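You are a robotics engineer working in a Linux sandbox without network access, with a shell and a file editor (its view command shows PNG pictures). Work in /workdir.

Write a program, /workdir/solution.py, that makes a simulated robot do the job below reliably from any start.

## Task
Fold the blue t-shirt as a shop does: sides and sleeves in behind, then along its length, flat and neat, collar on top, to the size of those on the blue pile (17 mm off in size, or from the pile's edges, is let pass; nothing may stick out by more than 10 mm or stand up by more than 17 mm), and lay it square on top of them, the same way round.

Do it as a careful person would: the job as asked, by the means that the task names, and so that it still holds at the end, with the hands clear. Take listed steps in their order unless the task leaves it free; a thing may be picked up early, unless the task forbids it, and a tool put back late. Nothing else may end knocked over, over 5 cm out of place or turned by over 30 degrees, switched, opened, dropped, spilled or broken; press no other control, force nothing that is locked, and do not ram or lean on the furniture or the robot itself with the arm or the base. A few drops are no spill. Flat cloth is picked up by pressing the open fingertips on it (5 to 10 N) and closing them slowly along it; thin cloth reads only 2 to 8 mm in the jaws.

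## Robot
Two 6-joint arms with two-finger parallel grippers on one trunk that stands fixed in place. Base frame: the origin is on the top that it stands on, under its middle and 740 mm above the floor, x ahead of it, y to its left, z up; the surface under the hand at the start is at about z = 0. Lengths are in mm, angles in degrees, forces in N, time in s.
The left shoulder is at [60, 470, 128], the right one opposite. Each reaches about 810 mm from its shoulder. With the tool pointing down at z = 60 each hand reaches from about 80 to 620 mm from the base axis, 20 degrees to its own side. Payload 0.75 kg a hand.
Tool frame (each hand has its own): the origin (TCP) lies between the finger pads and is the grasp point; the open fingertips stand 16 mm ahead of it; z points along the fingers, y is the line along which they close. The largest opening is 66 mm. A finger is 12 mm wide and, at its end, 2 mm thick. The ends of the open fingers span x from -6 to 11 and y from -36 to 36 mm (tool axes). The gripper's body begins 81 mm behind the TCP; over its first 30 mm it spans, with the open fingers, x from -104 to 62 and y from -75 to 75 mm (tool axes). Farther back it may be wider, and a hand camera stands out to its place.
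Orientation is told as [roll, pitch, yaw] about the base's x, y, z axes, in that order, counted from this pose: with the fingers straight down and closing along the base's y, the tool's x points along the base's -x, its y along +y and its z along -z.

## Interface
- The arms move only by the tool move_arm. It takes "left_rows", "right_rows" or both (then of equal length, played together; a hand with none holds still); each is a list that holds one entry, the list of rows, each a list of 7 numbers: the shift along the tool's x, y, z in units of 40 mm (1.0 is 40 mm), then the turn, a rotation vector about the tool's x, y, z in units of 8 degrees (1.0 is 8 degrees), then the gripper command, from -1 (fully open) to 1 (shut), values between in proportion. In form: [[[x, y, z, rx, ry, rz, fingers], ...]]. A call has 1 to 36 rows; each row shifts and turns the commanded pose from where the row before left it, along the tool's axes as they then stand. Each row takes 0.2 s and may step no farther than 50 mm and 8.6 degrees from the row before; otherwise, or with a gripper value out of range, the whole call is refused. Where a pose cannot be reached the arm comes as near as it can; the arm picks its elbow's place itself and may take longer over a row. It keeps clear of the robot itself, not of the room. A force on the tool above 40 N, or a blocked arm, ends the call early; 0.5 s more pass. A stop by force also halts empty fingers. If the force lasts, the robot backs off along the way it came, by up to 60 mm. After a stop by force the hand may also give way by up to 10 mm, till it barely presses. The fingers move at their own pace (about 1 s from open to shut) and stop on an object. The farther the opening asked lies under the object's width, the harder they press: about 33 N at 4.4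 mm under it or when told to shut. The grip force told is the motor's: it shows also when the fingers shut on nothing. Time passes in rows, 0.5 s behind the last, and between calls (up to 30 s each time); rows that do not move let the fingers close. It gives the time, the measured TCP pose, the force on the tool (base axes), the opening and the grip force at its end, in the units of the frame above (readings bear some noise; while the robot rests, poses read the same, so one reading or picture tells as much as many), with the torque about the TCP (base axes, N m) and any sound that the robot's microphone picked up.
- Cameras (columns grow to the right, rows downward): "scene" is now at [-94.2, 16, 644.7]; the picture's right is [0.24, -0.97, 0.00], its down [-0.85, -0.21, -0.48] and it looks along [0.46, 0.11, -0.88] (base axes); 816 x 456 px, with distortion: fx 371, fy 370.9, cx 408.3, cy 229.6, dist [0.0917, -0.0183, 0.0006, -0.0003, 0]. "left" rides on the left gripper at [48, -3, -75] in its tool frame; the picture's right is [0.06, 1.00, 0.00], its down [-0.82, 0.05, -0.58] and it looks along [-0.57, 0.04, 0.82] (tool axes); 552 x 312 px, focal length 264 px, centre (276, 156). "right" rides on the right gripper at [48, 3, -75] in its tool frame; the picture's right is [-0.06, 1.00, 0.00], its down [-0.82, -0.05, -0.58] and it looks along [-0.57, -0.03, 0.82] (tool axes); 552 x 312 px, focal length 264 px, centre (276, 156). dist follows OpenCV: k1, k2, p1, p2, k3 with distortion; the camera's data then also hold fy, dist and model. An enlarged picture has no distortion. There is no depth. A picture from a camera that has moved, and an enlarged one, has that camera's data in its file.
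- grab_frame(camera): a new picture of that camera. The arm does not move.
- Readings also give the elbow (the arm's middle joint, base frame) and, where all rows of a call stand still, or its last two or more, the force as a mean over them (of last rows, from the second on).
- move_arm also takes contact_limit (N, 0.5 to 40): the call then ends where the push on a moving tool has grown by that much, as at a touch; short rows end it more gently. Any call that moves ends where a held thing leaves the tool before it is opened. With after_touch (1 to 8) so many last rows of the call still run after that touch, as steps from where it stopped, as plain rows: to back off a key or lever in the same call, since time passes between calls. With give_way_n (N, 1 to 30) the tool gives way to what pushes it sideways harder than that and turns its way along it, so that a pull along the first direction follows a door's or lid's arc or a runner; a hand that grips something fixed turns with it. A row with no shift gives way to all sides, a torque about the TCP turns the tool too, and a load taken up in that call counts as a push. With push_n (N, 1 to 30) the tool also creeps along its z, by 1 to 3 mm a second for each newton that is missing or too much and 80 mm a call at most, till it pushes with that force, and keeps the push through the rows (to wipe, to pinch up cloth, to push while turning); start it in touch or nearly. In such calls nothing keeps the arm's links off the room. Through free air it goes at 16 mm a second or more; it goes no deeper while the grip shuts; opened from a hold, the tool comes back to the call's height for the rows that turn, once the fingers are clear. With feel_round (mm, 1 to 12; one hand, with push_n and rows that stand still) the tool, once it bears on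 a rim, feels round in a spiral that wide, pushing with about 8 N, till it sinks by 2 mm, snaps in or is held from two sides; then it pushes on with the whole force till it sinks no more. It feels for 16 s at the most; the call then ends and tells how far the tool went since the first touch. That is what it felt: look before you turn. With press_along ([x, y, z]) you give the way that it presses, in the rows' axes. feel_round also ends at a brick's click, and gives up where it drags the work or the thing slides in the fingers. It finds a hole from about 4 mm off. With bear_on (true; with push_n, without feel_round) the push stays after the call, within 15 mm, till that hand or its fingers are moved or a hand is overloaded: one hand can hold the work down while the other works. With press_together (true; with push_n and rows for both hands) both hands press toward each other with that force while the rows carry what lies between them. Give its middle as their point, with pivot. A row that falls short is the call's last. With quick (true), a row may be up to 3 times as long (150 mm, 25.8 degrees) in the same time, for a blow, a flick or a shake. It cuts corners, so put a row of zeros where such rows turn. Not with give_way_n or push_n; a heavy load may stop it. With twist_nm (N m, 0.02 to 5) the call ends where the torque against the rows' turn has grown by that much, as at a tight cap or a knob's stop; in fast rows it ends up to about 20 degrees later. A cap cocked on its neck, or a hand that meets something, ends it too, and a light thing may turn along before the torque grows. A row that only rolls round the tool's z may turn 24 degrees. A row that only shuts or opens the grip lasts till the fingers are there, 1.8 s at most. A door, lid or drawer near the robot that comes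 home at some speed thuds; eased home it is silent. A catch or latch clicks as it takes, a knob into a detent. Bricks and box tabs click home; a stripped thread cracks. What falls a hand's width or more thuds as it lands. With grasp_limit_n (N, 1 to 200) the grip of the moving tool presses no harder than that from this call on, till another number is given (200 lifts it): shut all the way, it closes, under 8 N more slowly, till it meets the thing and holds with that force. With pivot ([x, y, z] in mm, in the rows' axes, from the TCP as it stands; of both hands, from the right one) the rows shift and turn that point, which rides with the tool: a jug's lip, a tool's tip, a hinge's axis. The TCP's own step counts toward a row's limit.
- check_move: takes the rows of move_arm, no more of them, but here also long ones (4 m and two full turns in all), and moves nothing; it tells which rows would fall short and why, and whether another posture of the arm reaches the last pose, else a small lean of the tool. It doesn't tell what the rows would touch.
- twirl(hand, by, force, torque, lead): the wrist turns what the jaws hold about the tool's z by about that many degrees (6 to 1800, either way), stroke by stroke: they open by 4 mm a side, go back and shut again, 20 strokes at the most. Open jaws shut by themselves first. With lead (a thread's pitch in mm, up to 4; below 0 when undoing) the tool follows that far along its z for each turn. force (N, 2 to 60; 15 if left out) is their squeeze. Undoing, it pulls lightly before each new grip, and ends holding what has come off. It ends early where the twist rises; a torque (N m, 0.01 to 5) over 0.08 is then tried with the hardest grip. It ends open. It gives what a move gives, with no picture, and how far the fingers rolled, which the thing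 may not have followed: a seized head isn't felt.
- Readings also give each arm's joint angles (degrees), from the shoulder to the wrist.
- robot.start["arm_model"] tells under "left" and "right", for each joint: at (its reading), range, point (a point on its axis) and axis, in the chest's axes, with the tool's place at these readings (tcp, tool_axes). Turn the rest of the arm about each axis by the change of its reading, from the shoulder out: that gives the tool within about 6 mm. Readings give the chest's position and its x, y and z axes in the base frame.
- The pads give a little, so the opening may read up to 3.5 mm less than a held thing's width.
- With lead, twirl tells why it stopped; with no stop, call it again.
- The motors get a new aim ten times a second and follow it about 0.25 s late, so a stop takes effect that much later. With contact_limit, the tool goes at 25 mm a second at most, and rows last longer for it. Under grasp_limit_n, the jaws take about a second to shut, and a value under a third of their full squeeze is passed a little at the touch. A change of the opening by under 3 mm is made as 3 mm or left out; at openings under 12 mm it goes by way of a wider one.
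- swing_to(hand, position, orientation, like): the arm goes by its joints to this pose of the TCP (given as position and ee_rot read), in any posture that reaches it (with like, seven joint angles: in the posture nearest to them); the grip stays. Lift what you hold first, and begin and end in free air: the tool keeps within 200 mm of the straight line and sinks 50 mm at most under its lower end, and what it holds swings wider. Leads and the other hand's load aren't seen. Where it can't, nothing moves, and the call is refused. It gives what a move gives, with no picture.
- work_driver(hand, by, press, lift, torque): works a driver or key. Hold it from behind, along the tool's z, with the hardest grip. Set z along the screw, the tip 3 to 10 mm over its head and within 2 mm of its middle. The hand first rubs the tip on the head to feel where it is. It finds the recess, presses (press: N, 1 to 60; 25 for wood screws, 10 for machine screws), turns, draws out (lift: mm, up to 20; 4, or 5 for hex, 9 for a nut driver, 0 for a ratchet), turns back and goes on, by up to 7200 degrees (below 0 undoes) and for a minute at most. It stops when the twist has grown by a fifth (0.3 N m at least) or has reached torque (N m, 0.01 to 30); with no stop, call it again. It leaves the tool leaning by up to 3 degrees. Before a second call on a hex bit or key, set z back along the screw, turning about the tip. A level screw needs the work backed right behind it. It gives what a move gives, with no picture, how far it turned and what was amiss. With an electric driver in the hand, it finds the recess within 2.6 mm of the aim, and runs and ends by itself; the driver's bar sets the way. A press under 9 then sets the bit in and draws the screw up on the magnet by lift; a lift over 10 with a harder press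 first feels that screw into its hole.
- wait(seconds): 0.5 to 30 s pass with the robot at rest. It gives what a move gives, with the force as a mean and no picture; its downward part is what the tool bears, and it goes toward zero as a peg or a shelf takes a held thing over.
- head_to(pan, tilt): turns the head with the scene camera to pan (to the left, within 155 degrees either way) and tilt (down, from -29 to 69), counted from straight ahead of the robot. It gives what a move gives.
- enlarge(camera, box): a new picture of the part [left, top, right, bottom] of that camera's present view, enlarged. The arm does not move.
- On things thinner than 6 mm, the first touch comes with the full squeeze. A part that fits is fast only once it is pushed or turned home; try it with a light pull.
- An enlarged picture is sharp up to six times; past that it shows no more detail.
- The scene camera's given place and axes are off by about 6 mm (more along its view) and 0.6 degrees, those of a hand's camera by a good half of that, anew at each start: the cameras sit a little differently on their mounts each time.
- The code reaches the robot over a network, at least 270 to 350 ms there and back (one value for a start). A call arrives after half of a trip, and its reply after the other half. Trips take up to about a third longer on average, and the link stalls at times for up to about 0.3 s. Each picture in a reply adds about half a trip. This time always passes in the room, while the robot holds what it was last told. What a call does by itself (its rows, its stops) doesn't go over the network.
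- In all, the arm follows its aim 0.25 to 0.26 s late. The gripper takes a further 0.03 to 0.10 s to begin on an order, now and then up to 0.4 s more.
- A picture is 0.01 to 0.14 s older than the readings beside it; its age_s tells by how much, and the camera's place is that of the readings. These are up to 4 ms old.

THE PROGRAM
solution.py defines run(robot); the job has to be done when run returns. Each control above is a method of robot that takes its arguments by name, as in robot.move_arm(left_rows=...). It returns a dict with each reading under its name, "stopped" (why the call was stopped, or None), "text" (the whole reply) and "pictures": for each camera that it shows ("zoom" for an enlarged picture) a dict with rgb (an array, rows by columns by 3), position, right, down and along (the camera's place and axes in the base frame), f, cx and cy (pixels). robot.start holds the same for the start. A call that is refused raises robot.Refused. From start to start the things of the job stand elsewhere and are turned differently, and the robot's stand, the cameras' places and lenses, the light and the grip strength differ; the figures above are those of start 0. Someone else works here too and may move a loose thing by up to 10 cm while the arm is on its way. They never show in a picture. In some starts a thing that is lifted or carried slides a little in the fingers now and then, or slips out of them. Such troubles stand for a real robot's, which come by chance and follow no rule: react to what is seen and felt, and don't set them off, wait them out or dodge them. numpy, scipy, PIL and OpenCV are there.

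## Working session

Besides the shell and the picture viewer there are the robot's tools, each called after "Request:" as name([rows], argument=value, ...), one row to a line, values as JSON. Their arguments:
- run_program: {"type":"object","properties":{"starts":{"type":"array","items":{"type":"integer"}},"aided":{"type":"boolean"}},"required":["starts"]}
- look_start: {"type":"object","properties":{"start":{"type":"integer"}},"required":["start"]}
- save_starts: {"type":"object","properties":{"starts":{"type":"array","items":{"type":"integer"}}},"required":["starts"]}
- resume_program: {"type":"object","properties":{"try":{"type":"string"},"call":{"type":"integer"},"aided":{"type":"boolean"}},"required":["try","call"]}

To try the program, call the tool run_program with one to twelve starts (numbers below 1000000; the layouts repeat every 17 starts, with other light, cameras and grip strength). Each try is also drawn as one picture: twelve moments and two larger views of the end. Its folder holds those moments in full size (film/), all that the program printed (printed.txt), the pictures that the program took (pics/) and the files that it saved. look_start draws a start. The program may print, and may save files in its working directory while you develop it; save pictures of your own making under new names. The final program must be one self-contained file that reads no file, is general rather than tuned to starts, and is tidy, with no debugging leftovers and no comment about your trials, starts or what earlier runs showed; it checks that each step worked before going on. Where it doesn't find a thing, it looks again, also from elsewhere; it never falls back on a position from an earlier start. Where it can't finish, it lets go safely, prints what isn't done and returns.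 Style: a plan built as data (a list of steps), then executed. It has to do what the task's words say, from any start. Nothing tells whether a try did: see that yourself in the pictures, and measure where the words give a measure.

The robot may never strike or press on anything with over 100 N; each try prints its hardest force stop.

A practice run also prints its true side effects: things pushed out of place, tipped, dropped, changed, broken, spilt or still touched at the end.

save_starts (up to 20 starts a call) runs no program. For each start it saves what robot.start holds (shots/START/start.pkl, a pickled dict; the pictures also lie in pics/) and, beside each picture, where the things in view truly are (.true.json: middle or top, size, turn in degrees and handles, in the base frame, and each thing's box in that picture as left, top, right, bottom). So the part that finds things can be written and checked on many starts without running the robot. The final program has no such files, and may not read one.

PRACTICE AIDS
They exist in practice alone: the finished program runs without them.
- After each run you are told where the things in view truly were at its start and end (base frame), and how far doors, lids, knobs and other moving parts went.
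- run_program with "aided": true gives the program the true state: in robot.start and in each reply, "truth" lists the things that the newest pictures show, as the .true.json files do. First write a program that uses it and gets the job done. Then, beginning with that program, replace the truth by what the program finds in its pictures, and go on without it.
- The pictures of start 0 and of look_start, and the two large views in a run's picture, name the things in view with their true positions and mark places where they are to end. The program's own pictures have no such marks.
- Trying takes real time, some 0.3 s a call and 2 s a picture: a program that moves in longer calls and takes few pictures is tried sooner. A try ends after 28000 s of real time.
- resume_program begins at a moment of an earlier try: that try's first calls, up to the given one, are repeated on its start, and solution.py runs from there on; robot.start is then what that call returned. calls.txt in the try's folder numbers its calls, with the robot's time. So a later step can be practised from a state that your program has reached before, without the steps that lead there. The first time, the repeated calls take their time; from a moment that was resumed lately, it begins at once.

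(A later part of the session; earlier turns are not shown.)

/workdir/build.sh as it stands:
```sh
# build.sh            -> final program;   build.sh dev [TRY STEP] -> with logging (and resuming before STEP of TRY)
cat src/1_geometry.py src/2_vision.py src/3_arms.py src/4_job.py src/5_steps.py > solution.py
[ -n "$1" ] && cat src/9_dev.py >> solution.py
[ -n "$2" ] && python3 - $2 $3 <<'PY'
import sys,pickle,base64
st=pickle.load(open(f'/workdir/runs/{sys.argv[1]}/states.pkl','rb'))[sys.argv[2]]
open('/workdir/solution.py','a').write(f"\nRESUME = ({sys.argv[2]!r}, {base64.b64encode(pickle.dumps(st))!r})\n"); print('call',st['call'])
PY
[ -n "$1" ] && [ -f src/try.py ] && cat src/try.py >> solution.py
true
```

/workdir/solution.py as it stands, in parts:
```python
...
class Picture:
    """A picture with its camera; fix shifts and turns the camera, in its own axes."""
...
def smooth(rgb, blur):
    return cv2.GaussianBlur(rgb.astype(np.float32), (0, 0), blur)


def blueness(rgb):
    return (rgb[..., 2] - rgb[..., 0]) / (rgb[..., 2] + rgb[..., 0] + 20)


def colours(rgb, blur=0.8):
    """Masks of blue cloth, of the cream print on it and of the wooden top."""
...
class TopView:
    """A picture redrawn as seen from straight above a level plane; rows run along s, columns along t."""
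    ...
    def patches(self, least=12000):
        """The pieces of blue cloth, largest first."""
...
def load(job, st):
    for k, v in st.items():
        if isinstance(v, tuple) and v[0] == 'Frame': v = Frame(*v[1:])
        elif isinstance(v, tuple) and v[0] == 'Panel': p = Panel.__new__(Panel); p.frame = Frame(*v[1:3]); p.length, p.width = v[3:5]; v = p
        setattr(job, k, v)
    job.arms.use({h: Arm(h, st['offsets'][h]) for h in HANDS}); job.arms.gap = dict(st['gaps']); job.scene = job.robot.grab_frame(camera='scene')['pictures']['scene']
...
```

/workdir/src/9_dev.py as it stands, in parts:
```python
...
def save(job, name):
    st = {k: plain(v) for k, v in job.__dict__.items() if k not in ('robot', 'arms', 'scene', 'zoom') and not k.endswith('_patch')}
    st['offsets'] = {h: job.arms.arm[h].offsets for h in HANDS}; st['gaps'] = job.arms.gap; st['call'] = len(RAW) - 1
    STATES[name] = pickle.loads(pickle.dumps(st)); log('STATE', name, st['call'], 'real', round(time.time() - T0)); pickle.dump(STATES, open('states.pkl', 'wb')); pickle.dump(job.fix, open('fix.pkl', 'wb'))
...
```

```bash
cd /workdir; sh build.sh; cat > dev/lastscene.py <<'E'
import sys,glob,json,pickle,numpy as np,importlib.util
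from PIL import Image
sp=importlib.util.spec_from_file_location('sol','/workdir/solution.py'); S=importlib.util.module_from_spec(sp); sp.loader.exec_module(S)
for d in sorted(glob.glob('/workdir/runs/%s_*'%sys.argv[1])):
    fs=sorted(glob.glob(d+'/pics/*_scene.png'))
    out=[]
    for f in fs[1:]:
        j=json.load(open(f[:-4]+'.json')); j['rgb']=np.array(Image.open(f).convert('RGB'))
        v=S.TopView(S.Picture(j),S.BASE,*S.TABLE,2,2)
        out.append((f[-13:-10],[(int(p.area),p.centre.round().tolist()) for p in v.patches(3000)]))
    print(d[-12:],out)
E
python3 dev/lastscene.py 032; python3 dev/lastscene.py 029
```

```text
032_start136 [('003', [(165812, [292.0, 169.0]), (42556, [150.0, -231.0])]), ('217', [(79832, [242.0, -317.0])])]
032_start138 [('004', [(157532, [268.0, 213.0]), (40964, [189.0, -252.0])]), ('161', [(48628, [201.0, -263.0])])]
032_start139 [('003', [(154428, [292.0, 103.0]), (40276, [114.0, -251.0])]), ('156', [(44780, [119.0, -262.0])])]
032_start141 [('004', [(156996, [273.0, 111.0]), (40412, [179.0, -274.0])]), ('152', [(48680, [193.0, -284.0])])]
032_start142 [('004', [(155900, [279.0, 172.0]), (40232, [217.0, -222.0])]), ('156', [(45120, [223.0, -227.0])])]
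032_start145 [('003', [(167012, [290.0, 118.0]), (41524, [216.0, -242.0])]), ('159', [(45968, [220.0, -244.0])])]
032_start148 [('004', [(160196, [271.0, 115.0]), (43012, [281.0, -332.0])]), ('172', [(47536, [302.0, -305.0])])]
032_start149 [('004', [(161916, [256.0, 161.0]), (42312, [166.0, -228.0])]), ('167', [(49036, [179.0, -233.0])])]
032_start150 [('004', [(162812, [282.0, 183.0]), (40664, [104.0, -179.0])]), ('154', [(46464, [113.0, -187.0])])]
032_start151 [('003', [(160396, [279.0, 138.0]), (42404, [265.0, -300.0])]), ('150', [(49200, [270.0, -309.0])])]
032_start152 [('003', [(158680, [242.0, 192.0]), (41664, [84.0, -233.0])])]
032_start169 [('003', [(160864, [251.0, 187.0]), (41008, [81.0, -234.0])]), ('201', [(50628, [79.0, -281.0])])]
029_start114 [('003', [(152420, [256.0, 129.0]), (39576, [269.0, -308.0])]), ('153', [(44136, [290.0, -282.0])]), ('161', [(43904, [289.0, -281.0])]), ('170', [(44492, [288.0, -282.0])]), ('175', [(44492, [288.0, -282.0])])]
029_start119 [('004', [(156856, [274.0, 167.0]), (41168, [137.0, -222.0])]), ('134', [(48144, [147.0, -228.0])]), ('142', [(48560, [145.0, -228.0])]), ('151', [(48900, [144.0, -229.0])]), ('156', [(48896, [144.0, -229.0])])]
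029_start120 [('004', [(155104, [278.0, 93.0]), (39196, [253.0, -286.0])]), ('139', [(43696, [262.0, -291.0])]), ('147', [(43904, [261.0, -291.0])]), ('156', [(44476, [260.0, -292.0])]), ('161', [(44480, [260.0, -292.0])])]
029_start122 [('003', [(155584, [281.0, 103.0]), (40816, [105.0, -253.0])]), ('135', [(45212, [112.0, -259.0])]), ('143', [(45604, [112.0, -260.0])]), ('152', [(46244, [112.0, -260.0])]), ('157', [(46240, [112.0, -260.0])])]
029_start123 [('004', [(160544, [283.0, 223.0]), (41040, [215.0, -240.0])]), ('133', [(46608, [222.0, -249.0])]), ('141', [(46404, [222.0, -248.0])]), ('150', [(46912, [222.0, -249.0])]), ('155', [(46900, [222.0, -249.0])])]
029_start125 [('004', [(161576, [291.0, 184.0]), (40704, [227.0, -216.0])]), ('126', [(45744, [238.0, -215.0])]), ('134', [(46164, [237.0, -215.0])]), ('143', [(46284, [237.0, -216.0])]), ('148', [(46280, [237.0, -216.0])])]
029_start126 [('004', [(161232, [277.0, 209.0]), (41616, [261.0, -211.0])]), ('133', [(47760, [272.0, -212.0])]), ('141', [(48612, [272.0, -212.0])]), ('150', [(48920, [273.0, -213.0])]), ('155', [(48840, [273.0, -213.0])])]
029_start129 [('003', [(159620, [263.0, 214.0]), (41676, [210.0, -173.0])]), ('133', [(51076, [226.0, -179.0])]), ('141', [(51512, [225.0, -179.0])]), ('150', [(51932, [224.0, -180.0])]), ('155', [(51964, [224.0, -180.0])])]
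029_start131 [('003', [(158476, [264.0, 131.0]), (41864, [277.0, -314.0])]), ('156', [(48884, [299.0, -297.0])]), ('164', [(49404, [298.0, -298.0])]), ('173', [(49540, [298.0, -298.0])]), ('178', [(49548, [298.0, -298.0])])]
029_start132 [('004', [(162712, [258.0, 164.0]), (42236, [168.0, -226.0])]), ('130', [(47936, [177.0, -230.0])]), ('138', [(47720, [176.0, -228.0])]), ('147', [(48104, [176.0, -228.0])]), ('152', [(48116, [176.0, -228.0])])]
029_start133 [('004', [(157564, [273.0, 169.0]), (39672, [98.0, -187.0])]), ('128', [(42800, [103.0, -191.0])]), ('136', [(43672, [101.0, -191.0])]), ('145', [(44232, [100.0, -192.0])]), ('150', [(44224, [100.0, -192.0])])]
029_start135 [('003', [(155984, [240.0, 183.0]), (40588, [74.0, -234.0])]), ('130', [(47844, [80.0, -244.0])]), ('138', [(48272, [78.0, -245.0])]), ('147', [(48232, [77.0, -246.0])]), ('152', [(48232, [77.0, -246.0])])]
```

```bash
cd /workdir; sh build.sh dev; python3 dev/dry.py 0 3 14 16 2>&1 | tail -30; grep "TRUE\|PUSH\|FOLD" /tmp/log.txt
```

```text
===== 0
Could not see that it lies square and neat: it does not lie on the pile.
Not done: see that it lies square and neat.
===== 3
Could not see that it lies square and neat: it does not lie on the pile.
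Not done: see that it lies square and neat.
===== 14
Could not see that it lies square and neat: it does not lie on the pile.
Not done: see that it lies square and neat.
===== 16
   DRY WARN  right 21 [ -33. -199.  121.] [  78.  -11.  137.   54.   66. -119.  276.]
   DRY WARN  right 22 [ -33. -199.  121.] [  78.  -11.  137.   54.   66. -119.  276.]
   DRY WARN  right 23 [ -33. -200.   91.] [  78.   -6.  140.   57.   62. -126.  263.]
   DRY WARN  right 24 [ -33. -200.   73.] [  78.   -3.  141.   59.   60. -130.  257.]
   DRY WARN  right 25 [ -33. -200.   61.] [  78.   -1.  142.   60.   59. -133.  254.]
   DRY WARN  right 26 [ -33. -200.   61.] [  78.   -1.  142.   60.   59. -133.  254.]
   DRY WARN  right 27 [ -33. -200.   91.] [  78.   -6.  140.   57.   62. -126.  263.]
   DRY WARN  right 28 [ -33. -199.  121.] [  78.  -11.  137.   54.   66. -119.  276.]
Could not see that it lies square and neat: it does not lie on the pile.
Not done: see that it lies square and neat.
FOLD [169.7, 170.1] 170.0 [12.0, 12.0]
FOLD [169.7, 170.1] 170.0 [12.1, 12.0]
TRUE extra drag 14
TRUE extra drag -14
FOLD [170.0, 170.1] 170.0 [12.0, 12.0]
TRUE extra drag 14
TRUE extra drag -14
FOLD [170.0, 170.0] 170.0 [12.1, 12.1]
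TRUE extra drag 14
TRUE extra drag -14
FOLD [169.4, 170.1] 170.0 [12.1, 11.9]
PUSH left 18 [70.3, -219.9] 18 18 108
PUSH left 18 [70.3, -219.9] 18 18 108
PUSH left 18 [70.3, -219.9] 18 18 108
PUSH left 18 [70.3, -219.9] 18 18 108
TRUE extra drag 14
TRUE extra drag -14
```

Request:
run_program(starts=[186,203,182,173,170,171,174,175,177,179,183,185], aided=true)

```text
start 186: the program ran to its end; ended at 420 s after 203 calls; force stops 0; side effects: none; picture: runs/033_start186/film.png
truly, at the start (base frame, mm): blue t-shirt middle [248.0, 188.0, 2.0], its own corners (two of the hem, then the upper outer ends) [[-29.0, 258.0, 2.0], [94.0, -52.0, 2.0], [447.0, -4.0, 3.0], [261.0, 465.0, 3.0]], the middle of its top edge [436.0, 263.0, 2.0], 100% lying open; folded blue t-shirt middle [72.0, -223.0, 31.0], turned -72.0 degrees; folded blue t-shirt middle [85.0, -224.0, 10.0], turned -74.0 degrees
truly, at the end (base frame, mm): blue t-shirt middle [72.0, -250.0, 54.0], its own corners (two of the hem, then the upper outer ends) [[174.0, -244.0, 46.0], [163.0, -276.0, 52.0], [117.0, -195.0, 62.0], [120.0, -297.0, 53.0]], the middle of its top edge [184.0, -265.0, 43.0], 27% lying open; folded blue t-shirt middle [75.0, -250.0, 31.0], turned -91.0 degrees; folded blue t-shirt middle [89.0, -250.0, 10.0], turned -89.0 degrees
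The shirt lies folded and square on the pile.

start 203: the program ran to its end; ended at 440 s after 218 calls; force stops 0; side effects: none; picture: runs/033_start203/film.png
truly, at the start (base frame, mm): blue t-shirt middle [248.0, 188.0, 2.0], its own corners (two of the hem, then the upper outer ends) [[-29.0, 258.0, 2.0], [94.0, -52.0, 2.0], [447.0, -4.0, 3.0], [261.0, 465.0, 3.0]], the middle of its top edge [436.0, 263.0, 2.0], 100% lying open; folded blue t-shirt middle [72.0, -223.0, 31.0], turned -72.0 degrees; folded blue t-shirt middle [85.0, -224.0, 10.0], turned -74.0 degrees
truly, at the end (base frame, mm): blue t-shirt middle [75.0, -255.0, 54.0], its own corners (two of the hem, then the upper outer ends) [[169.0, -252.0, 52.0], [165.0, -264.0, 49.0], [131.0, -207.0, 63.0], [106.0, -315.0, 52.0]], the middle of its top edge [189.0, -272.0, 40.0], 27% lying open; folded blue t-shirt middle [75.0, -252.0, 31.0], turned -93.0 degrees; folded blue t-shirt middle [87.0, -254.0, 10.0], turned -90.0 degrees
The shirt lies folded and square on the pile.

start 182: the program ran to its end; ended at 362 s after 184 calls; force stops 0; side effects: none; picture: runs/033_start182/film.png
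truly, at the start (base frame, mm): blue t-shirt middle [271.0, 131.0, 2.0], its own corners (two of the hem, then the upper outer ends) [[1.0, 222.0, 2.0], [99.0, -96.0, 2.0], [455.0, -77.0, 3.0], [305.0, 405.0, 2.0]], the middle of its top edge [465.0, 190.0, 2.0], 100% lying open; folded blue t-shirt middle [263.0, -305.0, 31.0], turned -114.0 degrees; folded blue t-shirt middle [268.0, -311.0, 10.0], turned -117.0 degrees
truly, at the end (base frame, mm): blue t-shirt middle [263.0, -271.0, 54.0], its own corners (two of the hem, then the upper outer ends) [[360.0, -285.0, 48.0], [355.0, -309.0, 49.0], [310.0, -211.0, 65.0], [294.0, -322.0, 52.0]], the middle of its top edge [368.0, -288.0, 45.0], 25% lying open; folded blue t-shirt middle [273.0, -275.0, 31.0], turned -94.0 degrees; folded blue t-shirt middle [283.0, -287.0, 10.0], turned -96.0 degrees
The shirt lies folded and square on the pile.

start 173: the program ran to its end; ended at 315 s after 151 calls; force stops 0; side effects: none; picture: runs/033_start173/film.png
truly, at the start (base frame, mm): blue t-shirt middle [299.0, 110.0, 2.0], its own corners (two of the hem, then the upper outer ends) [[81.0, 295.0, 2.0], [55.0, -37.0, 2.0], [394.0, -150.0, 3.0], [433.0, 353.0, 3.0]], the middle of its top edge [501.0, 95.0, 2.0], 100% lying open; folded blue t-shirt middle [108.0, -236.0, 31.0], turned -94.0 degrees; folded blue t-shirt middle [117.0, -249.0, 10.0], turned -97.0 degrees
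truly, at the end (base frame, mm): blue t-shirt middle [105.0, -243.0, 54.0], its own corners (two of the hem, then the upper outer ends) [[200.0, -231.0, 50.0], [197.0, -272.0, 50.0], [156.0, -192.0, 58.0], [137.0, -295.0, 52.0]], the middle of its top edge [210.0, -267.0, 43.0], 26% lying open; folded blue t-shirt middle [108.0, -236.0, 31.0], turned -94.0 degrees; folded blue t-shirt middle [117.0, -249.0, 10.0], turned -97.0 degrees
The shirt lies folded and square on the pile.

start 170: the program ran to its end; ended at 327 s after 160 calls; force stops 0; side effects: none; picture: runs/033_start170/film.png
truly, at the start (base frame, mm): blue t-shirt middle [290.0, 169.0, 2.0], its own corners (two of the hem, then the upper outer ends) [[40.0, 306.0, 2.0], [80.0, -24.0, 2.0], [434.0, -68.0, 3.0], [374.0, 433.0, 3.0]], the middle of its top edge [491.0, 193.0, 2.0], 100% lying open; folded blue t-shirt middle [136.0, -213.0, 31.0], turned -72.0 degrees; folded blue t-shirt middle [150.0, -214.0, 10.0], turned -74.0 degrees
truly, at the end (base frame, mm): blue t-shirt middle [131.0, -216.0, 53.0], its own corners (two of the hem, then the upper outer ends) [[222.0, -195.0, 50.0], [232.0, -225.0, 52.0], [155.0, -146.0, 60.0], [192.0, -254.0, 55.0]], the middle of its top edge [236.0, -195.0, 43.0], 26% lying open; folded blue t-shirt middle [136.0, -213.0, 31.0], turned -71.0 degrees; folded blue t-shirt middle [150.0, -214.0, 10.0], turned -74.0 degrees
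The shirt lies folded and square on the pile.

start 171: the program ran to its end; ended at 327 s after 157 calls; force stops 0; side effects: none; picture: runs/033_start171/film.png
truly, at the start (base frame, mm): blue t-shirt middle [291.0, 87.0, 2.0], its own corners (two of the hem, then the upper outer ends) [[37.0, 216.0, 2.0], [87.0, -113.0, 2.0], [443.0, -145.0, 3.0], [366.0, 354.0, 3.0]], the middle of its top edge [492.0, 118.0, 2.0], 100% lying open; folded blue t-shirt middle [253.0, -287.0, 31.0], turned -92.0 degrees; folded blue t-shirt middle [263.0, -297.0, 10.0], turned -94.0 degrees
truly, at the end (base frame, mm): blue t-shirt middle [241.0, -278.0, 53.0], its own corners (two of the hem, then the upper outer ends) [[339.0, -264.0, 48.0], [333.0, -316.0, 46.0], [289.0, -214.0, 56.0], [290.0, -322.0, 54.0]], the middle of its top edge [351.0, -276.0, 43.0], 27% lying open; folded blue t-shirt middle [252.0, -287.0, 31.0], turned -92.0 degrees; folded blue t-shirt middle [263.0, -297.0, 10.0], turned -94.0 degrees
The shirt lies folded and square on the pile.

start 174: the program ran to its end; ended at 302 s after 153 calls; force stops 0; side effects: none; picture: runs/033_start174/film.png
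truly, at the start (base frame, mm): blue t-shirt middle [276.0, 220.0, 2.0], its own corners (two of the hem, then the upper outer ends) [[2.0, 301.0, 2.0], [112.0, -14.0, 2.0], [467.0, 20.0, 3.0], [301.0, 496.0, 3.0]], the middle of its top edge [467.0, 287.0, 2.0], 100% lying open; folded blue t-shirt middle [192.0, -231.0, 31.0], turned -89.0 degrees; folded blue t-shirt middle [203.0, -239.0, 10.0], turned -92.0 degrees
truly, at the end (base frame, mm): blue t-shirt middle [183.0, -233.0, 52.0], its own corners (two of the hem, then the upper outer ends) [[275.0, -199.0, 49.0], [287.0, -263.0, 48.0], [229.0, -174.0, 55.0], [229.0, -275.0, 52.0]], the middle of its top edge [293.0, -231.0, 43.0], 28% lying open; folded blue t-shirt middle [192.0, -231.0, 31.0], turned -89.0 degrees; folded blue t-shirt middle [203.0, -239.0, 10.0], turned -92.0 degrees
The shirt lies folded and square on the pile.

start 175: the program ran to its end; ended at 421 s after 261 calls; force stops 0; side effects: none; picture: runs/033_start175/film.png
truly, at the start (base frame, mm): blue t-shirt middle [277.0, 122.0, 2.0], its own corners (two of the hem, then the upper outer ends) [[9.0, 220.0, 2.0], [98.0, -101.0, 2.0], [455.0, -91.0, 3.0], [320.0, 395.0, 3.0]], the middle of its top edge [472.0, 176.0, 2.0], 100% lying open; folded blue t-shirt middle [168.0, -257.0, 31.0], turned -114.0 degrees; folded blue t-shirt middle [173.0, -264.0, 10.0], turned -117.0 degrees
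truly, at the end (base frame, mm): blue t-shirt middle [277.0, 122.0, 2.0], its own corners (two of the hem, then the upper outer ends) [[9.0, 220.0, 2.0], [98.0, -101.0, 2.0], [455.0, -91.0, 3.0], [320.0, 395.0, 3.0]], the middle of its top edge [472.0, 176.0, 2.0], 100% lying open; folded blue t-shirt middle [169.0, -257.0, 31.0], turned -114.0 degrees; folded blue t-shirt middle [173.0, -263.0, 10.0], turned -117.0 degrees
Could not pinch the line of the shirt's right fold: the shirt was moved.
Could not pinch the line of the shirt's right fold: the shirt was moved.
Could not pinch the line of the shirt's right fold: the shirt was moved.
Could not pinch the line of the shirt's right fold: the shirt was moved.
Could not pinch the line of the shirt's right fold: the shirt was moved.
Not done: pinch the line of the shirt's right fold; fold sides and sleeves in behind; see that it lies in a strip; bring the pile within reach of both arms; pinch the line of the fold across; lift it and bring it to the pile; lay it on the pile, collar on top; pat it flat; square it up; see that it lies square and neat.

start 177: the program ran to its end; ended at 327 s after 157 calls; force stops 0; side effects: none; picture: runs/033_start177/film.png
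truly, at the start (base frame, mm): blue t-shirt middle [289.0, 208.0, 2.0], its own corners (two of the hem, then the upper outer ends) [[24.0, 313.0, 2.0], [105.0, -10.0, 2.0], [462.0, -9.0, 3.0], [339.0, 480.0, 3.0]], the middle of its top edge [486.0, 257.0, 2.0], 100% lying open; folded blue t-shirt middle [250.0, -201.0, 31.0], turned -82.0 degrees; folded blue t-shirt middle [264.0, -202.0, 10.0], turned -85.0 degrees
truly, at the end (base frame, mm): blue t-shirt middle [243.0, -199.0, 54.0], its own corners (two of the hem, then the upper outer ends) [[340.0, -187.0, 47.0], [340.0, -208.0, 55.0], [281.0, -130.0, 61.0], [276.0, -256.0, 53.0]], the middle of its top edge [352.0, -192.0, 43.0], 26% lying open; folded blue t-shirt middle [250.0, -201.0, 31.0], turned -82.0 degrees; folded blue t-shirt middle [264.0, -202.0, 10.0], turned -85.0 degrees
The shirt lies folded and square on the pile.

start 179: the program ran to its end; ended at 324 s after 155 calls; force stops 0; side effects: none; picture: runs/033_start179/film.png
truly, at the start (base frame, mm): blue t-shirt middle [286.0, 111.0, 2.0], its own corners (two of the hem, then the upper outer ends) [[18.0, 209.0, 2.0], [107.0, -112.0, 2.0], [464.0, -102.0, 3.0], [329.0, 384.0, 3.0]], the middle of its top edge [481.0, 165.0, 2.0], 100% lying open; folded blue t-shirt middle [201.0, -236.0, 31.0], turned -113.0 degrees; folded blue t-shirt middle [206.0, -242.0, 10.0], turned -115.0 degrees
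truly, at the end (base frame, mm): blue t-shirt middle [190.0, -234.0, 54.0], its own corners (two of the hem, then the upper outer ends) [[272.0, -267.0, 49.0], [261.0, -302.0, 50.0], [258.0, -202.0, 60.0], [221.0, -279.0, 57.0]], the middle of its top edge [291.0, -285.0, 43.0], 27% lying open; folded blue t-shirt middle [201.0, -236.0, 31.0], turned -112.0 degrees; folded blue t-shirt middle [206.0, -242.0, 10.0], turned -115.0 degrees
The shirt lies folded and square on the pile.

start 183: the program ran to its end; ended at 346 s after 160 calls; force stops 0; side effects: club tee is still touched; picture: runs/033_start183/film.png
truly, at the start (base frame, mm): blue t-shirt middle [262.0, 162.0, 2.0], its own corners (two of the hem, then the upper outer ends) [[-14.0, 234.0, 2.0], [106.0, -77.0, 2.0], [460.0, -32.0, 3.0], [277.0, 439.0, 3.0]], the middle of its top edge [451.0, 236.0, 2.0], 100% lying open; folded blue t-shirt middle [160.0, -218.0, 31.0], turned -72.0 degrees; folded blue t-shirt middle [173.0, -218.0, 10.0], turned -75.0 degrees
truly, at the end (base frame, mm): blue t-shirt middle [284.0, -361.0, 65.0], its own corners (two of the hem, then the upper outer ends) [[263.0, -210.0, 45.0], [259.0, -226.0, 51.0], [339.0, -472.0, 3.0], [355.0, -365.0, 7.0]], the middle of its top edge [380.0, -420.0, 121.0], 27% lying open; folded blue t-shirt middle [160.0, -218.0, 31.0], turned -72.0 degrees; folded blue t-shirt middle [173.0, -218.0, 10.0], turned -75.0 degrees
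The shirt lies folded and square on the pile.
solution.py:1062: RuntimeWarning: Mean of empty slice.
  k = F.local(np.array(S['corners'])); h = F.local(np.array(S['own_corners'][:2])).mean(0); f, n = k[k[:, 0] > 0].mean(0), k[k[:, 0] < 0].mean(0)
  ret = um.true_divide(

start 185: the program ran to its end; ended at 328 s after 159 calls; force stops 0; side effects: none; picture: runs/033_start185/film.png
truly, at the start (base frame, mm): blue t-shirt middle [276.0, 142.0, 2.0], its own corners (two of the hem, then the upper outer ends) [[15.0, 257.0, 2.0], [84.0, -69.0, 2.0], [441.0, -81.0, 3.0], [336.0, 413.0, 3.0]], the middle of its top edge [474.0, 184.0, 2.0], 100% lying open; folded blue t-shirt middle [246.0, -283.0, 31.0], turned -63.0 degrees; folded blue t-shirt middle [258.0, -289.0, 10.0], turned -66.0 degrees
truly, at the end (base frame, mm): blue t-shirt middle [232.0, -284.0, 53.0], its own corners (two of the hem, then the upper outer ends) [[314.0, -241.0, 47.0], [332.0, -268.0, 47.0], [250.0, -210.0, 61.0], [295.0, -299.0, 51.0]], the middle of its top edge [338.0, -246.0, 43.0], 27% lying open; folded blue t-shirt middle [245.0, -283.0, 31.0], turned -63.0 degrees; folded blue t-shirt middle [258.0, -289.0, 10.0], turned -66.0 degrees
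The shirt lies folded and square on the pile.
```

```bash
cd /workdir; for s in 186 203 182 173 170 171 174 175 177 179 183 185; do echo == $s; grep "TRUE\|PUSH\|FOLD\|!!\|STOP" runs/033_start$s/log.txt | cut -c1-170; done
```

```text
== 186
FOLD [178.6, 150.1] 175.0 [13.2, 10.2]
FOLD [187.7, 149.3] 184.0 [12.7, 11.4]
PUSH left 18 [75.2, -221.6] 19 18 101
PUSH left 18 [76.9, -227.6] 14 13 88
PUSH left 15 [78.4, -235.6] 8 8 77
PUSH left 9 [79.9, -242.1] 4 5 68
TRUE seen collar -15 fold -6 ahead +3 turn -7 reach 117 108 | far +91 -13 near -102 +2 hem +92 -15 top 71
TRUE seen collar -7 fold -5 ahead +4 turn -3 reach 116 101 | far +96 -7 near -101 +2 hem +92 -10 top 71
TRUE seen collar -7 fold -5 ahead +4 turn -5 reach 116 101 | far +96 -7 near -101 +2 hem +92 -10 top 71
TRUE extra drag 14
TRUE seen collar -0 fold -4 ahead +6 turn -1 reach 116 100 | far +98 +3 near -99 +3 hem +94 -4 top 71
TRUE extra drag -14
TRUE seen collar -9 fold -5 ahead +6 turn -5 reach 117 100 | far +96 -4 near -99 +2 hem +94 -8 top 72
== 203
FOLD [174.3, 149.9] 168.0 [11.6, 11.2]
FOLD [168.0, 156.3] 162.0 [15.8, 10.0]
FOLD [184.0, 154.8] 181.0 [12.4, 11.0]
PUSH left 18 [73.9, -222.4] 19 18 101
PUSH left 18 [74.5, -230.6] 13 13 91
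PUSH left 14 [75.4, -239.3] 8 8 82
PUSH left 8 [77.0, -245.3] 3 4 70
137 pinch_fold/gather t=253.2 STOP stopped in row 4 (left hand): the held thing left the tool; the commanded pose is now the measured one
   !! stopped in row 4 (left hand): the held thing left the tool; the commanded pose is now the measured one
TRUE seen collar -17 fold -4 ahead +4 turn -10 reach 120 105 | far +100 -19 near -95 +3 hem +93 -7 top 75
TRUE seen collar -8 fold -3 ahead +9 turn -6 reach 121 101 | far +106 -13 near -94 +3 hem +93 +0 top 76
TRUE seen collar -8 fold -3 ahead +9 turn -4 reach 121 101 | far +106 -13 near -94 +3 hem +93 +0 top 76
TRUE extra drag -14
TRUE seen collar -17 fold -4 ahead +5 turn -10 reach 121 106 | far +102 -20 near -94 +3 hem +92 -6 top 76
TRUE extra drag 14
TRUE seen collar -10 fold -4 ahead +9 turn -6 reach 122 102 | far +103 -12 near -94 +3 hem +92 -1 top 76
== 182
FOLD [183.1, 156.6] 177.0 [12.1, 12.2]
FOLD [187.4, 154.8] 182.0 [10.9, 11.2]
PUSH right 22 [256.6, -305.5] -24 131 7
PUSH right 19 [263.3, -291.8] -13 63 0
109 pinch_fold/gather t=189.8 STOP stopped in row 4 (left hand): the held thing left the tool; the commanded pose is now the measured one
   !! stopped in row 4 (left hand): the held thing left the tool; the commanded pose is now the measured one
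110 pinch_fold t=191.7 STOP stopped in row 3 (right hand): the held thing left the tool; the commanded pose is now the measured one
   !! stopped in row 3 (right hand): the held thing left the tool; the commanded pose is now the measured one
TRUE seen collar -2 fold +1 ahead -11 turn +0 reach 127 96 | far +88 +2 near -105 +6 hem +85 -14 top 71
TRUE seen collar -2 fold +1 ahead -11 turn +0 reach 127 96 | far +88 +2 near -105 +6 hem +85 -14 top 71
TRUE extra drag 14
TRUE seen collar +5 fold +2 ahead -9 turn +2 reach 127 101 | far +90 +9 near -101 +3 hem +86 -9 top 72
TRUE extra drag -14
TRUE seen collar -4 fold +1 ahead -9 turn -2 reach 127 96 | far +90 -1 near -101 +3 hem +86 -16 top 73
== 173
FOLD [168.6, 145.7] 169.0 [11.2, 10.8]
FOLD [174.5, 151.6] 167.0 [12.2, 8.3]
TRUE seen collar -12 fold -10 ahead +1 turn -2 reach 118 100 | far +96 -11 near -94 -8 hem +92 -6 top 72
TRUE seen collar -12 fold -10 ahead +1 turn -2 reach 118 100 | far +96 -11 near -94 -8 hem +92 -6 top 72
TRUE extra drag 14
TRUE seen collar -5 fold -10 ahead +2 turn +2 reach 118 95 | far +97 -3 near -94 -8 hem +92 -1 top 73
TRUE extra drag -14
TRUE seen collar -15 fold -10 ahead +5 turn -2 reach 118 99 | far +98 -14 near -92 -6 hem +91 -9 top 72
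== 170
FOLD [171.4, 151.1] 171.0 [12.9, 9.6]
FOLD [184.2, 144.7] 181.0 [11.3, 9.3]
86 pinch_fold/gather t=151.9 STOP stopped in row 4 (right hand): the held thing left the tool; the commanded pose is now the measured one
   !! stopped in row 4 (right hand): the held thing left the tool; the commanded pose is now the measured one
TRUE seen collar -6 fold +1 ahead +5 turn -3 reach 114 98 | far +96 -3 near -105 +2 hem +88 -22 top 69
TRUE seen collar -6 fold +1 ahead +5 turn -3 reach 114 98 | far +96 -3 near -105 +2 hem +88 -22 top 69
TRUE extra drag 14
TRUE seen collar +1 fold +1 ahead +5 turn -3 reach 114 98 | far +97 +2 near -104 +2 hem +88 -20 top 70
TRUE extra drag -14
TRUE seen collar -8 fold +0 ahead +4 turn -5 reach 114 98 | far +97 -8 near -104 +1 hem +87 -27 top 70
== 171
FOLD [150.8, 151.1] 148.0 [11.8, 10.5]
FOLD [176.7, 149.6] 173.0 [10.1, 9.8]
85 pinch_fold/gather t=149.1 STOP stopped in row 4 (right hand): the held thing left the tool; the commanded pose is now the measured one
   !! stopped in row 4 (right hand): the held thing left the tool; the commanded pose is now the measured one
TRUE seen collar +9 fold +1 ahead -7 turn +1 reach 126 110 | far +89 +14 near -110 +3 hem +82 -8 top 68
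TRUE seen collar +9 fold +1 ahead -7 turn +3 reach 126 110 | far +89 +14 near -110 +3 hem +82 -8 top 68
TRUE extra drag -14
TRUE seen collar -2 fold +0 ahead -5 turn -1 reach 126 99 | far +91 +5 near -108 +4 hem +82 -11 top 70
TRUE extra drag 14
TRUE seen collar +9 fold +2 ahead -5 turn +3 reach 126 110 | far +92 +17 near -107 +4 hem +84 -0 top 69
== 174
FOLD [165.9, 162.1] 166.0 [11.7, 12.7]
FOLD [173.0, 155.8] 174.0 [13.0, 11.9]
82 pinch_fold t=138.5 STOP stopped in row 3 (right hand): the held thing left the tool; the commanded pose is now the measured one
   !! stopped in row 3 (right hand): the held thing left the tool; the commanded pose is now the measured one
TRUE seen collar +4 fold -8 ahead -3 turn +5 reach 123 103 | far +91 +5 near -110 -9 hem +87 -2 top 68
TRUE seen collar +4 fold -8 ahead -3 turn +5 reach 123 103 | far +91 +5 near -110 -9 hem +87 -2 top 68
TRUE extra drag -14
TRUE seen collar -8 fold -9 ahead -1 turn +3 reach 121 104 | far +89 -4 near -109 -10 hem +87 -8 top 70
TRUE extra drag 14
TRUE seen collar -1 fold -9 ahead -2 turn +3 reach 121 101 | far +92 +6 near -110 -10 hem +89 -2 top 70
== 175
TRUE extra drag -14
TRUE seen collar +5 fold +5 ahead -19 turn -0 reach 126 91 | far +195 +268 near -198 +381 hem -233 +243 top 10
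TRUE extra drag 14
TRUE seen collar +6 fold +5 ahead -19 turn -0 reach 126 92 | far +194 +268 near -199 +380 hem -234 +242 top 10
== 177
FOLD [173.3, 157.0] 169.0 [12.8, 10.3]
FOLD [184.0, 156.2] 178.0 [11.2, 11.1]
86 pinch_fold/gather t=158.8 STOP stopped in row 4 (left hand): the held thing left the tool; the commanded pose is now the measured one
   !! stopped in row 4 (left hand): the held thing left the tool; the commanded pose is now the measured one
94 pinch_fold/pinch/gather t=174.7 STOP stopped in row 4 (left hand): the held thing left the tool; the commanded pose is now the measured one
   !! stopped in row 4 (left hand): the held thing left the tool; the commanded pose is now the measured one
TRUE seen collar -2 fold +4 ahead +0 turn -3 reach 123 97 | far +95 -4 near -100 +10 hem +91 -8 top 72
TRUE seen collar -2 fold +4 ahead +0 turn -3 reach 123 97 | far +95 -4 near -100 +10 hem +91 -8 top 72
TRUE extra drag 14
TRUE seen collar +5 fold +5 ahead +3 turn -1 reach 123 97 | far +98 +3 near -98 +10 hem +92 -0 top 74
TRUE extra drag -14
TRUE seen collar -2 fold +4 ahead +1 turn -3 reach 123 97 | far +98 -5 near -99 +10 hem +90 -9 top 74
== 179
FOLD [179.2, 159.6] 176.0 [14.7, 10.4]
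FOLD [181.3, 148.9] 178.0 [10.3, 8.7]
83 pinch_fold/gather t=149.4 STOP stopped in row 4 (left hand): the held thing left the tool; the commanded pose is now the measured one
   !! stopped in row 4 (left hand): the held thing left the tool; the commanded pose is now the measured one
TRUE seen collar -10 fold -5 ahead -1 turn -2 reach 126 97 | far +95 -4 near -109 -2 hem +79 -22 top 72
TRUE seen collar -10 fold -5 ahead -1 turn -2 reach 126 97 | far +95 -4 near -109 -2 hem +79 -22 top 72
TRUE extra drag -14
TRUE seen collar -20 fold -5 ahead +1 turn -6 reach 126 101 | far +94 -11 near -109 -2 hem +79 -23 top 76
TRUE extra drag 14
TRUE seen collar -14 fold -5 ahead -1 turn -4 reach 126 99 | far +96 -9 near -110 -2 hem +79 -20 top 76
== 183
FOLD [177.4, 144.7] 170.0 [12.5, 9.9]
FOLD [169.1, 146.0] 162.0 [11.9, 10.1]
87 pinch_fold/gather t=161.4 STOP stopped in row 4 (left hand): the held thing left the tool; the commanded pose is now the measured one
   !! stopped in row 4 (left hand): the held thing left the tool; the commanded pose is now the measured one
TRUE seen collar -7 fold -4 ahead -1 turn -2 reach 115 99 | far +89 -10 near -106 +1 hem +85 -14 top 70
TRUE seen collar -7 fold -4 ahead -1 turn -2 reach 115 99 | far +89 -10 near -106 +1 hem +85 -14 top 70
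TRUE extra drag -14
TRUE seen collar -14 fold +12 ahead +24 turn +0 reach 140 180 | far +129 -204 near -4 -83 hem +96 -36 top 224
TRUE extra drag 14
TRUE seen collar -14 fold +12 ahead +24 turn +0 reach 142 180 | far +93 -155 near +nan +nan hem +96 -31 top 220
== 185
FOLD [173.2, 147.8] 169.0 [10.5, 8.8]
FOLD [183.5, 145.3] 180.0 [12.0, 9.5]
88 pinch_fold/gather t=157.5 STOP stopped in row 4 (left hand): the held thing left the tool; the commanded pose is now the measured one
   !! stopped in row 4 (left hand): the held thing left the tool; the commanded pose is now the measured one
TRUE seen collar -3 fold +3 ahead -2 turn -2 reach 120 106 | far +88 +2 near -111 +3 hem +82 -10 top 70
TRUE seen collar -3 fold +3 ahead -1 turn -2 reach 120 106 | far +88 +2 near -111 +3 hem +82 -10 top 70
TRUE extra drag 14
TRUE seen collar +4 fold +4 ahead -1 turn -0 reach 119 108 | far +89 +10 near -110 +3 hem +82 -7 top 72
TRUE extra drag -14
TRUE seen collar -7 fold +3 ahead -2 turn -2 reach 119 106 | far +89 +1 near -110 +3 hem +82 -10 top 72
```

```bash
cd /workdir; ls runs/033_start175/pics | grep zoom.png | head -12; cat dev/zooms.py
```

```text
004_zoom.png
005_zoom.png
049_zoom.png
050_zoom.png
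051_zoom.png
055_zoom.png
063_zoom.png
064_zoom.png
107_zoom.png
108_zoom.png
109_zoom.png
113_zoom.png
"""zooms.py dir [every] : zoom pictures of a try, warped into my pile frame"""
import sys; sys.path.insert(0,'/workdir/dev')
from fin import *
d=sys.argv[1]; st=pickle.load(open(d+'/states.pkl','rb')); st=st[list(st)[-1]]; V=Frame(*st['pile'][1:]); ims=[]; c=1.05
for f in sorted(glob.glob(d+'/pics/*_zoom.png'))[eval('slice(%s)'%sys.argv[2])]:
    im=TopView(pic(f,st['fix']),V,(-150,150),(-140,140),56,c).rgb.copy(); px=lambda s_,t_:(int((t_+140)/c),int((s_+150)/c))
    cv2.rectangle(im,px(-112,-90),px(112,90),(255,255,0),1); im=im[::-1,::-1].copy(); cv2.putText(im,f[-12:-9],(4,16),0,.55,(255,255,255),2); ims.append(im)
while len(ims)%6: ims.append(ims[0]*0)
Image.fromarray(np.vstack([np.hstack(ims[i:i+6]) for i in range(0,len(ims),6)])).save('/tmp/t.png')
```

```bash
cd /workdir; python3 - <<'E'
from PIL import Image
import numpy as np
d='runs/033_start175/pics/'
ims=[np.array(Image.open(d+f+'_zoom.png').convert('RGB')) for f in ('051','055')]
print([i.shape for i in ims])
Image.fromarray(np.hstack(ims)).save('/tmp/t.png')
E
```

```text
[(453, 816, 3), (453, 816, 3)]
```

View /tmp/t.png

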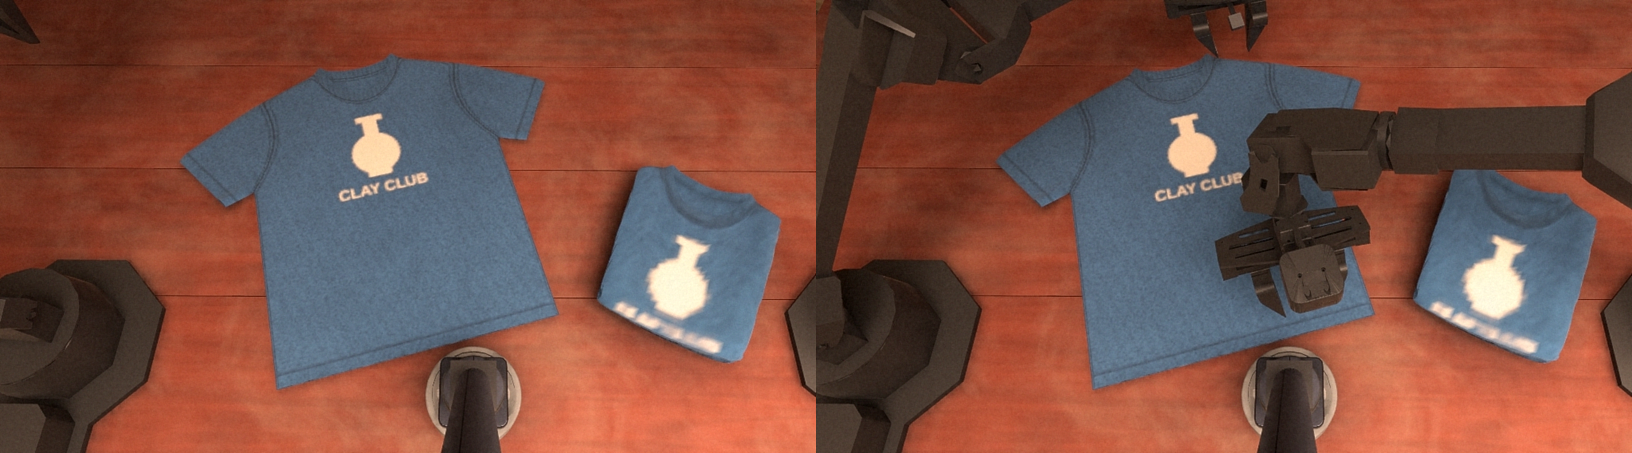

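```bash
cd /workdir; cat > /tmp/a.py <<'E'
import sys,glob,json,pickle,numpy as np,importlib.util
from PIL import Image
sp=importlib.util.spec_from_file_location('sol','/workdir/solution.py'); S=importlib.util.module_from_spec(sp); sp.loader.exec_module(S)
im=np.array(Image.open('runs/033_start175/pics/055_zoom.png').convert('RGB'))
c,p,w=S.colours(im); o=im.copy(); o[w]=(255,255,0); o[c]=(0,0,255)
Image.fromarray(np.hstack([im,o])).save('/tmp/t.png')
f=S.smooth(im,1.5)
for n,(x,y) in dict(arm=(520,140),hand=(450,255),hand2=(500,220),wood=(600,300),woodshadow=(560,260),woodtop=(250,20),cloth=(330,300),print=(375,150)).items(): print(n,f[y,x].round(),S.blueness(f)[y,x].round(2),(f[y,x,1]/f[y,x,0]).round(2))
E
python3 /tmp/a.py; ls shots | wc -l; ls runs | wc -l
```

```text
arm [54. 41. 31.] -0.22 0.75
hand [43. 33. 25.] -0.2 0.76
hand2 [49. 41. 36.] -0.12 0.85
wood [ 88.  96. 111.] 0.11 1.1
woodshadow [178.  98.  70.] -0.4 0.55
woodtop [100.  41.  25.] -0.52 0.41
cloth [ 92. 112. 131.] 0.16 1.22
print [254. 205. 160.] -0.22 0.81
17
226
```

View /tmp/t.png

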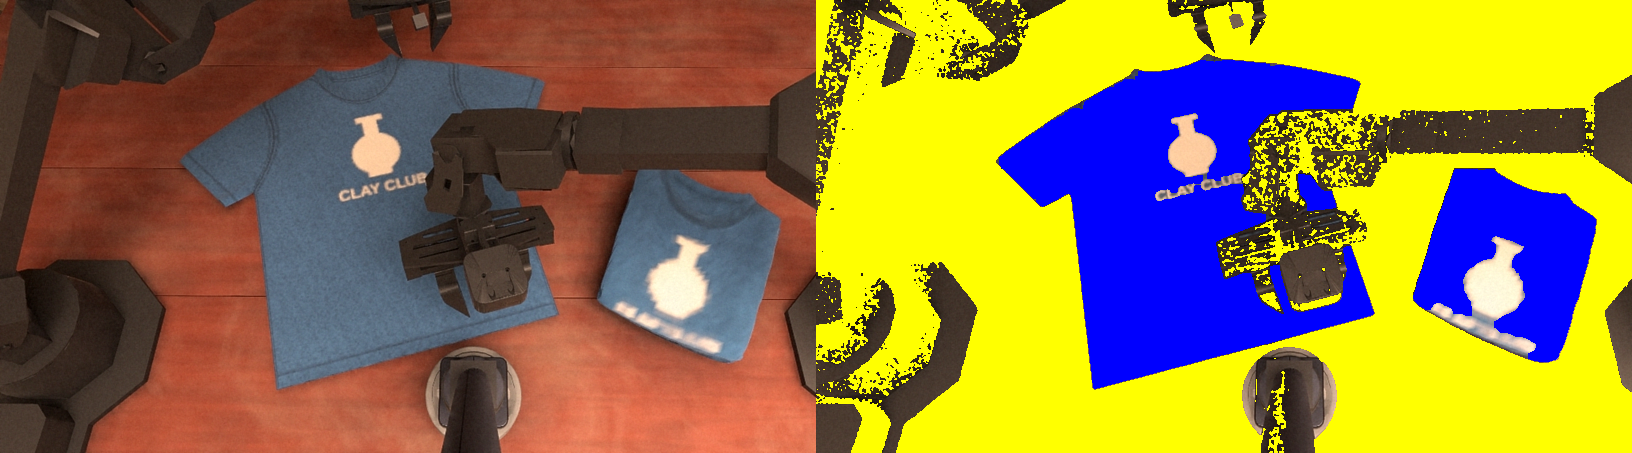

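```bash
cd /workdir; cat > dev/cast.py <<'E'
import sys,glob,json,pickle,numpy as np,importlib.util,re
from PIL import Image
sp=importlib.util.spec_from_file_location('sol','/workdir/solution.py'); S=importlib.util.module_from_spec(sp); sp.loader.exec_module(S)
D={}
for d in sorted(glob.glob('/workdir/runs/*_start*')):
    if glob.glob(d+'/pics/00[2-9]_zoom.png'): D[int(d.split('start')[-1])]=d
print(len(D))
R={}
for k,d in D.items():
    for cam,pat in (('scene','00[2-9]_zoom'),('left','0[01]?_left'),('right','0[2-4]?_right')):
        fs=sorted(glob.glob(d+'/pics/%s.png'%pat)); fs=[f for f in fs if '000_' not in f]
        for f in fs[:3]:
            im=S.smooth(np.array(Image.open(f).convert('RGB')),1.5); t=S.blueness(im); r,g,b=im[...,0],im[...,1],im[...,2]
            w=(t<-0.2)&(g<.66*r)&(r>60); c=(t>0.08)&(b>50)
            if w.sum()<2000 or c.sum()<2000: continue
            R.setdefault(cam,[]).append((k,*np.median(im[w],0),np.median(t[w]),np.median((g/np.maximum(r,1))[w]),*np.median(im[c],0),np.median(t[c])))
pickle.dump(R,open('/tmp/cast.pkl','wb'))
np.set_printoptions(precision=2,suppress=True,linewidth=170)
for cam,a in R.items():
    a=np.array(a); print(cam,len(a)); print(np.percentile(a[:,1:],[0,2,10,50,90,98,100],axis=0)); print('corr',np.corrcoef(a[:,4],a[:,9])[0,1],np.polyfit(a[:,4],a[:,9],1)); i=np.argsort(a[:,9]); print(a[i[:6]]); print(a[i[-4:]])
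E
python3 dev/cast.py
```

```text
125
scene 173
[[ 99.27  52.59  36.87  -0.47   0.47  56.64  80.38  99.12   0.16]
 [105.2   56.33  41.14  -0.44   0.5   60.46  87.11 110.17   0.2 ]
 [119.83  64.94  45.53  -0.42   0.52  70.47  98.87 122.37   0.22]
 [135.89  73.16  53.13  -0.4    0.54  81.69 113.1  142.4    0.25]
 [157.41  84.04  61.98  -0.36   0.57  94.76 133.52 164.06   0.29]
 [172.99  94.97  70.21  -0.33   0.59 102.85 145.04 181.94   0.32]
 [177.34  99.17  75.93  -0.33   0.6  109.7  148.98 190.18   0.33]]
corr 0.9565844355960256 [1.07 0.67]
[[175.   149.62  70.53  48.06  -0.47   0.47  89.93 108.5  127.29   0.16]
 [175.   151.11  71.42  48.75  -0.47   0.47  89.89 108.43 127.25   0.16]
 [ 38.   176.85  86.5   61.84  -0.44   0.49 103.72 128.65 154.2    0.18]
 [ 69.   143.24  70.79  48.59  -0.44   0.5   81.69 105.94 126.56   0.2 ]
 [123.   140.88  71.27  48.89  -0.44   0.51  81.76 107.6  128.4    0.2 ]
 [123.   140.91  71.27  48.91  -0.44   0.51  81.72 107.55 128.39   0.2 ]]
[[132.   125.76  73.67  57.59  -0.33   0.59  70.99 110.43 148.55   0.32]
 [132.   125.88  73.81  57.69  -0.33   0.59  71.06 110.55 148.69   0.32]
 [149.   128.15  76.5   58.99  -0.33   0.6   75.69 120.77 160.09   0.33]
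 [149.   127.97  76.38  58.89  -0.33   0.6   75.71 120.73 160.05   0.33]]
left 363
[[ 72.92  37.6   25.02  -0.49   0.45  42.75  58.74  71.12   0.13]
 [ 88.73  44.92  30.24  -0.45   0.49  58.11  78.02  94.41   0.18]
 [103.43  52.41  36.64  -0.44   0.5   64.42  86.26 104.67   0.2 ]
 [138.5   73.55  52.83  -0.4    0.54  81.08 112.1  138.16   0.23]
 [183.07 108.56  83.68  -0.34   0.6   99.88 138.5  169.21   0.27]
 [206.71 123.4   94.69  -0.31   0.62 116.1  157.96 194.14   0.29]
 [234.63 144.03 110.56  -0.29   0.63 126.05 177.18 212.98   0.35]]
corr 0.6434059394256388 [0.51 0.43]
[[ 19.   103.69  47.27  28.91  -0.49   0.45  63.41  76.19  85.18   0.13]
 [  7.   163.06  83.15  53.65  -0.46   0.51 101.05 130.23 143.89   0.16]
 [ 84.   108.63  50.72  32.01  -0.48   0.47  68.35  85.74  98.92   0.16]
 [ 19.   143.1   77.31  54.47  -0.4    0.55  80.02 101.01 116.52   0.16]
 [183.   119.92  56.83  37.67  -0.46   0.48  71.92  89.88 105.61   0.17]
 [ 19.   116.11  55.03  35.07  -0.47   0.48  69.6   88.98 103.27   0.18]]
[[148.   143.6   82.75  64.27  -0.35   0.57  88.56 132.35 173.4    0.3 ]
 [ 73.   116.41  66.24  50.81  -0.35   0.56  76.48 113.46 151.86   0.3 ]
 [133.   144.2   91.22  73.82  -0.29   0.63  74.39 119.75 158.97   0.33]
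 [133.    96.05  56.97  43.71  -0.32   0.6   68.78 111.55 149.66   0.35]]
right 286
[[ 85.44  43.71  29.79  -0.47   0.46  54.59  73.69  90.75   0.09]
 [ 91.19  47.6   32.38  -0.46   0.48  62.28  84.37 102.17   0.13]
 [103.36  54.09  37.12  -0.44   0.5   70.22  94.84 113.6    0.16]
 [128.43  66.73  47.    -0.41   0.53  88.13 116.75 141.13   0.22]
 [158.49  83.91  62.75  -0.37   0.56 106.55 140.12 169.15   0.26]
 [173.98  97.7   72.29  -0.35   0.59 118.78 159.53 188.77   0.29]
 [186.66 108.1   83.48  -0.32   0.6  134.75 183.03 227.2    0.31]]
corr 0.615292901936368 [0.93 0.59]
[[129.   123.49  62.91  42.04  -0.43   0.51 102.3  115.2  125.09   0.09]
 [ 65.   104.07  49.04  31.62  -0.46   0.47  84.41  96.57 108.34   0.11]
 [ 30.   108.98  50.81  33.3   -0.46   0.47  83.45  93.93 106.91   0.11]
 [177.    95.59  47.75  31.58  -0.43   0.5  110.29 127.16 142.22   0.12]
 [152.   108.96  54.79  36.74  -0.44   0.5   90.73 105.3  119.96   0.12]
 [  6.   123.73  62.24  42.47  -0.43   0.51  98.4  114.48 129.84   0.13]]
[[ 15.   151.78  92.97  71.13  -0.36   0.58 107.9  163.85 207.63   0.3 ]
 [149.   121.09  67.16  49.26  -0.37   0.56  72.86 110.65 142.79   0.3 ]
 [ 48.   114.48  65.7   48.93  -0.36   0.57  70.11 106.93 139.67   0.3 ]
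 [ 11.   136.58  80.3   59.59  -0.34   0.59  81.01 127.13 162.34   0.31]]
```

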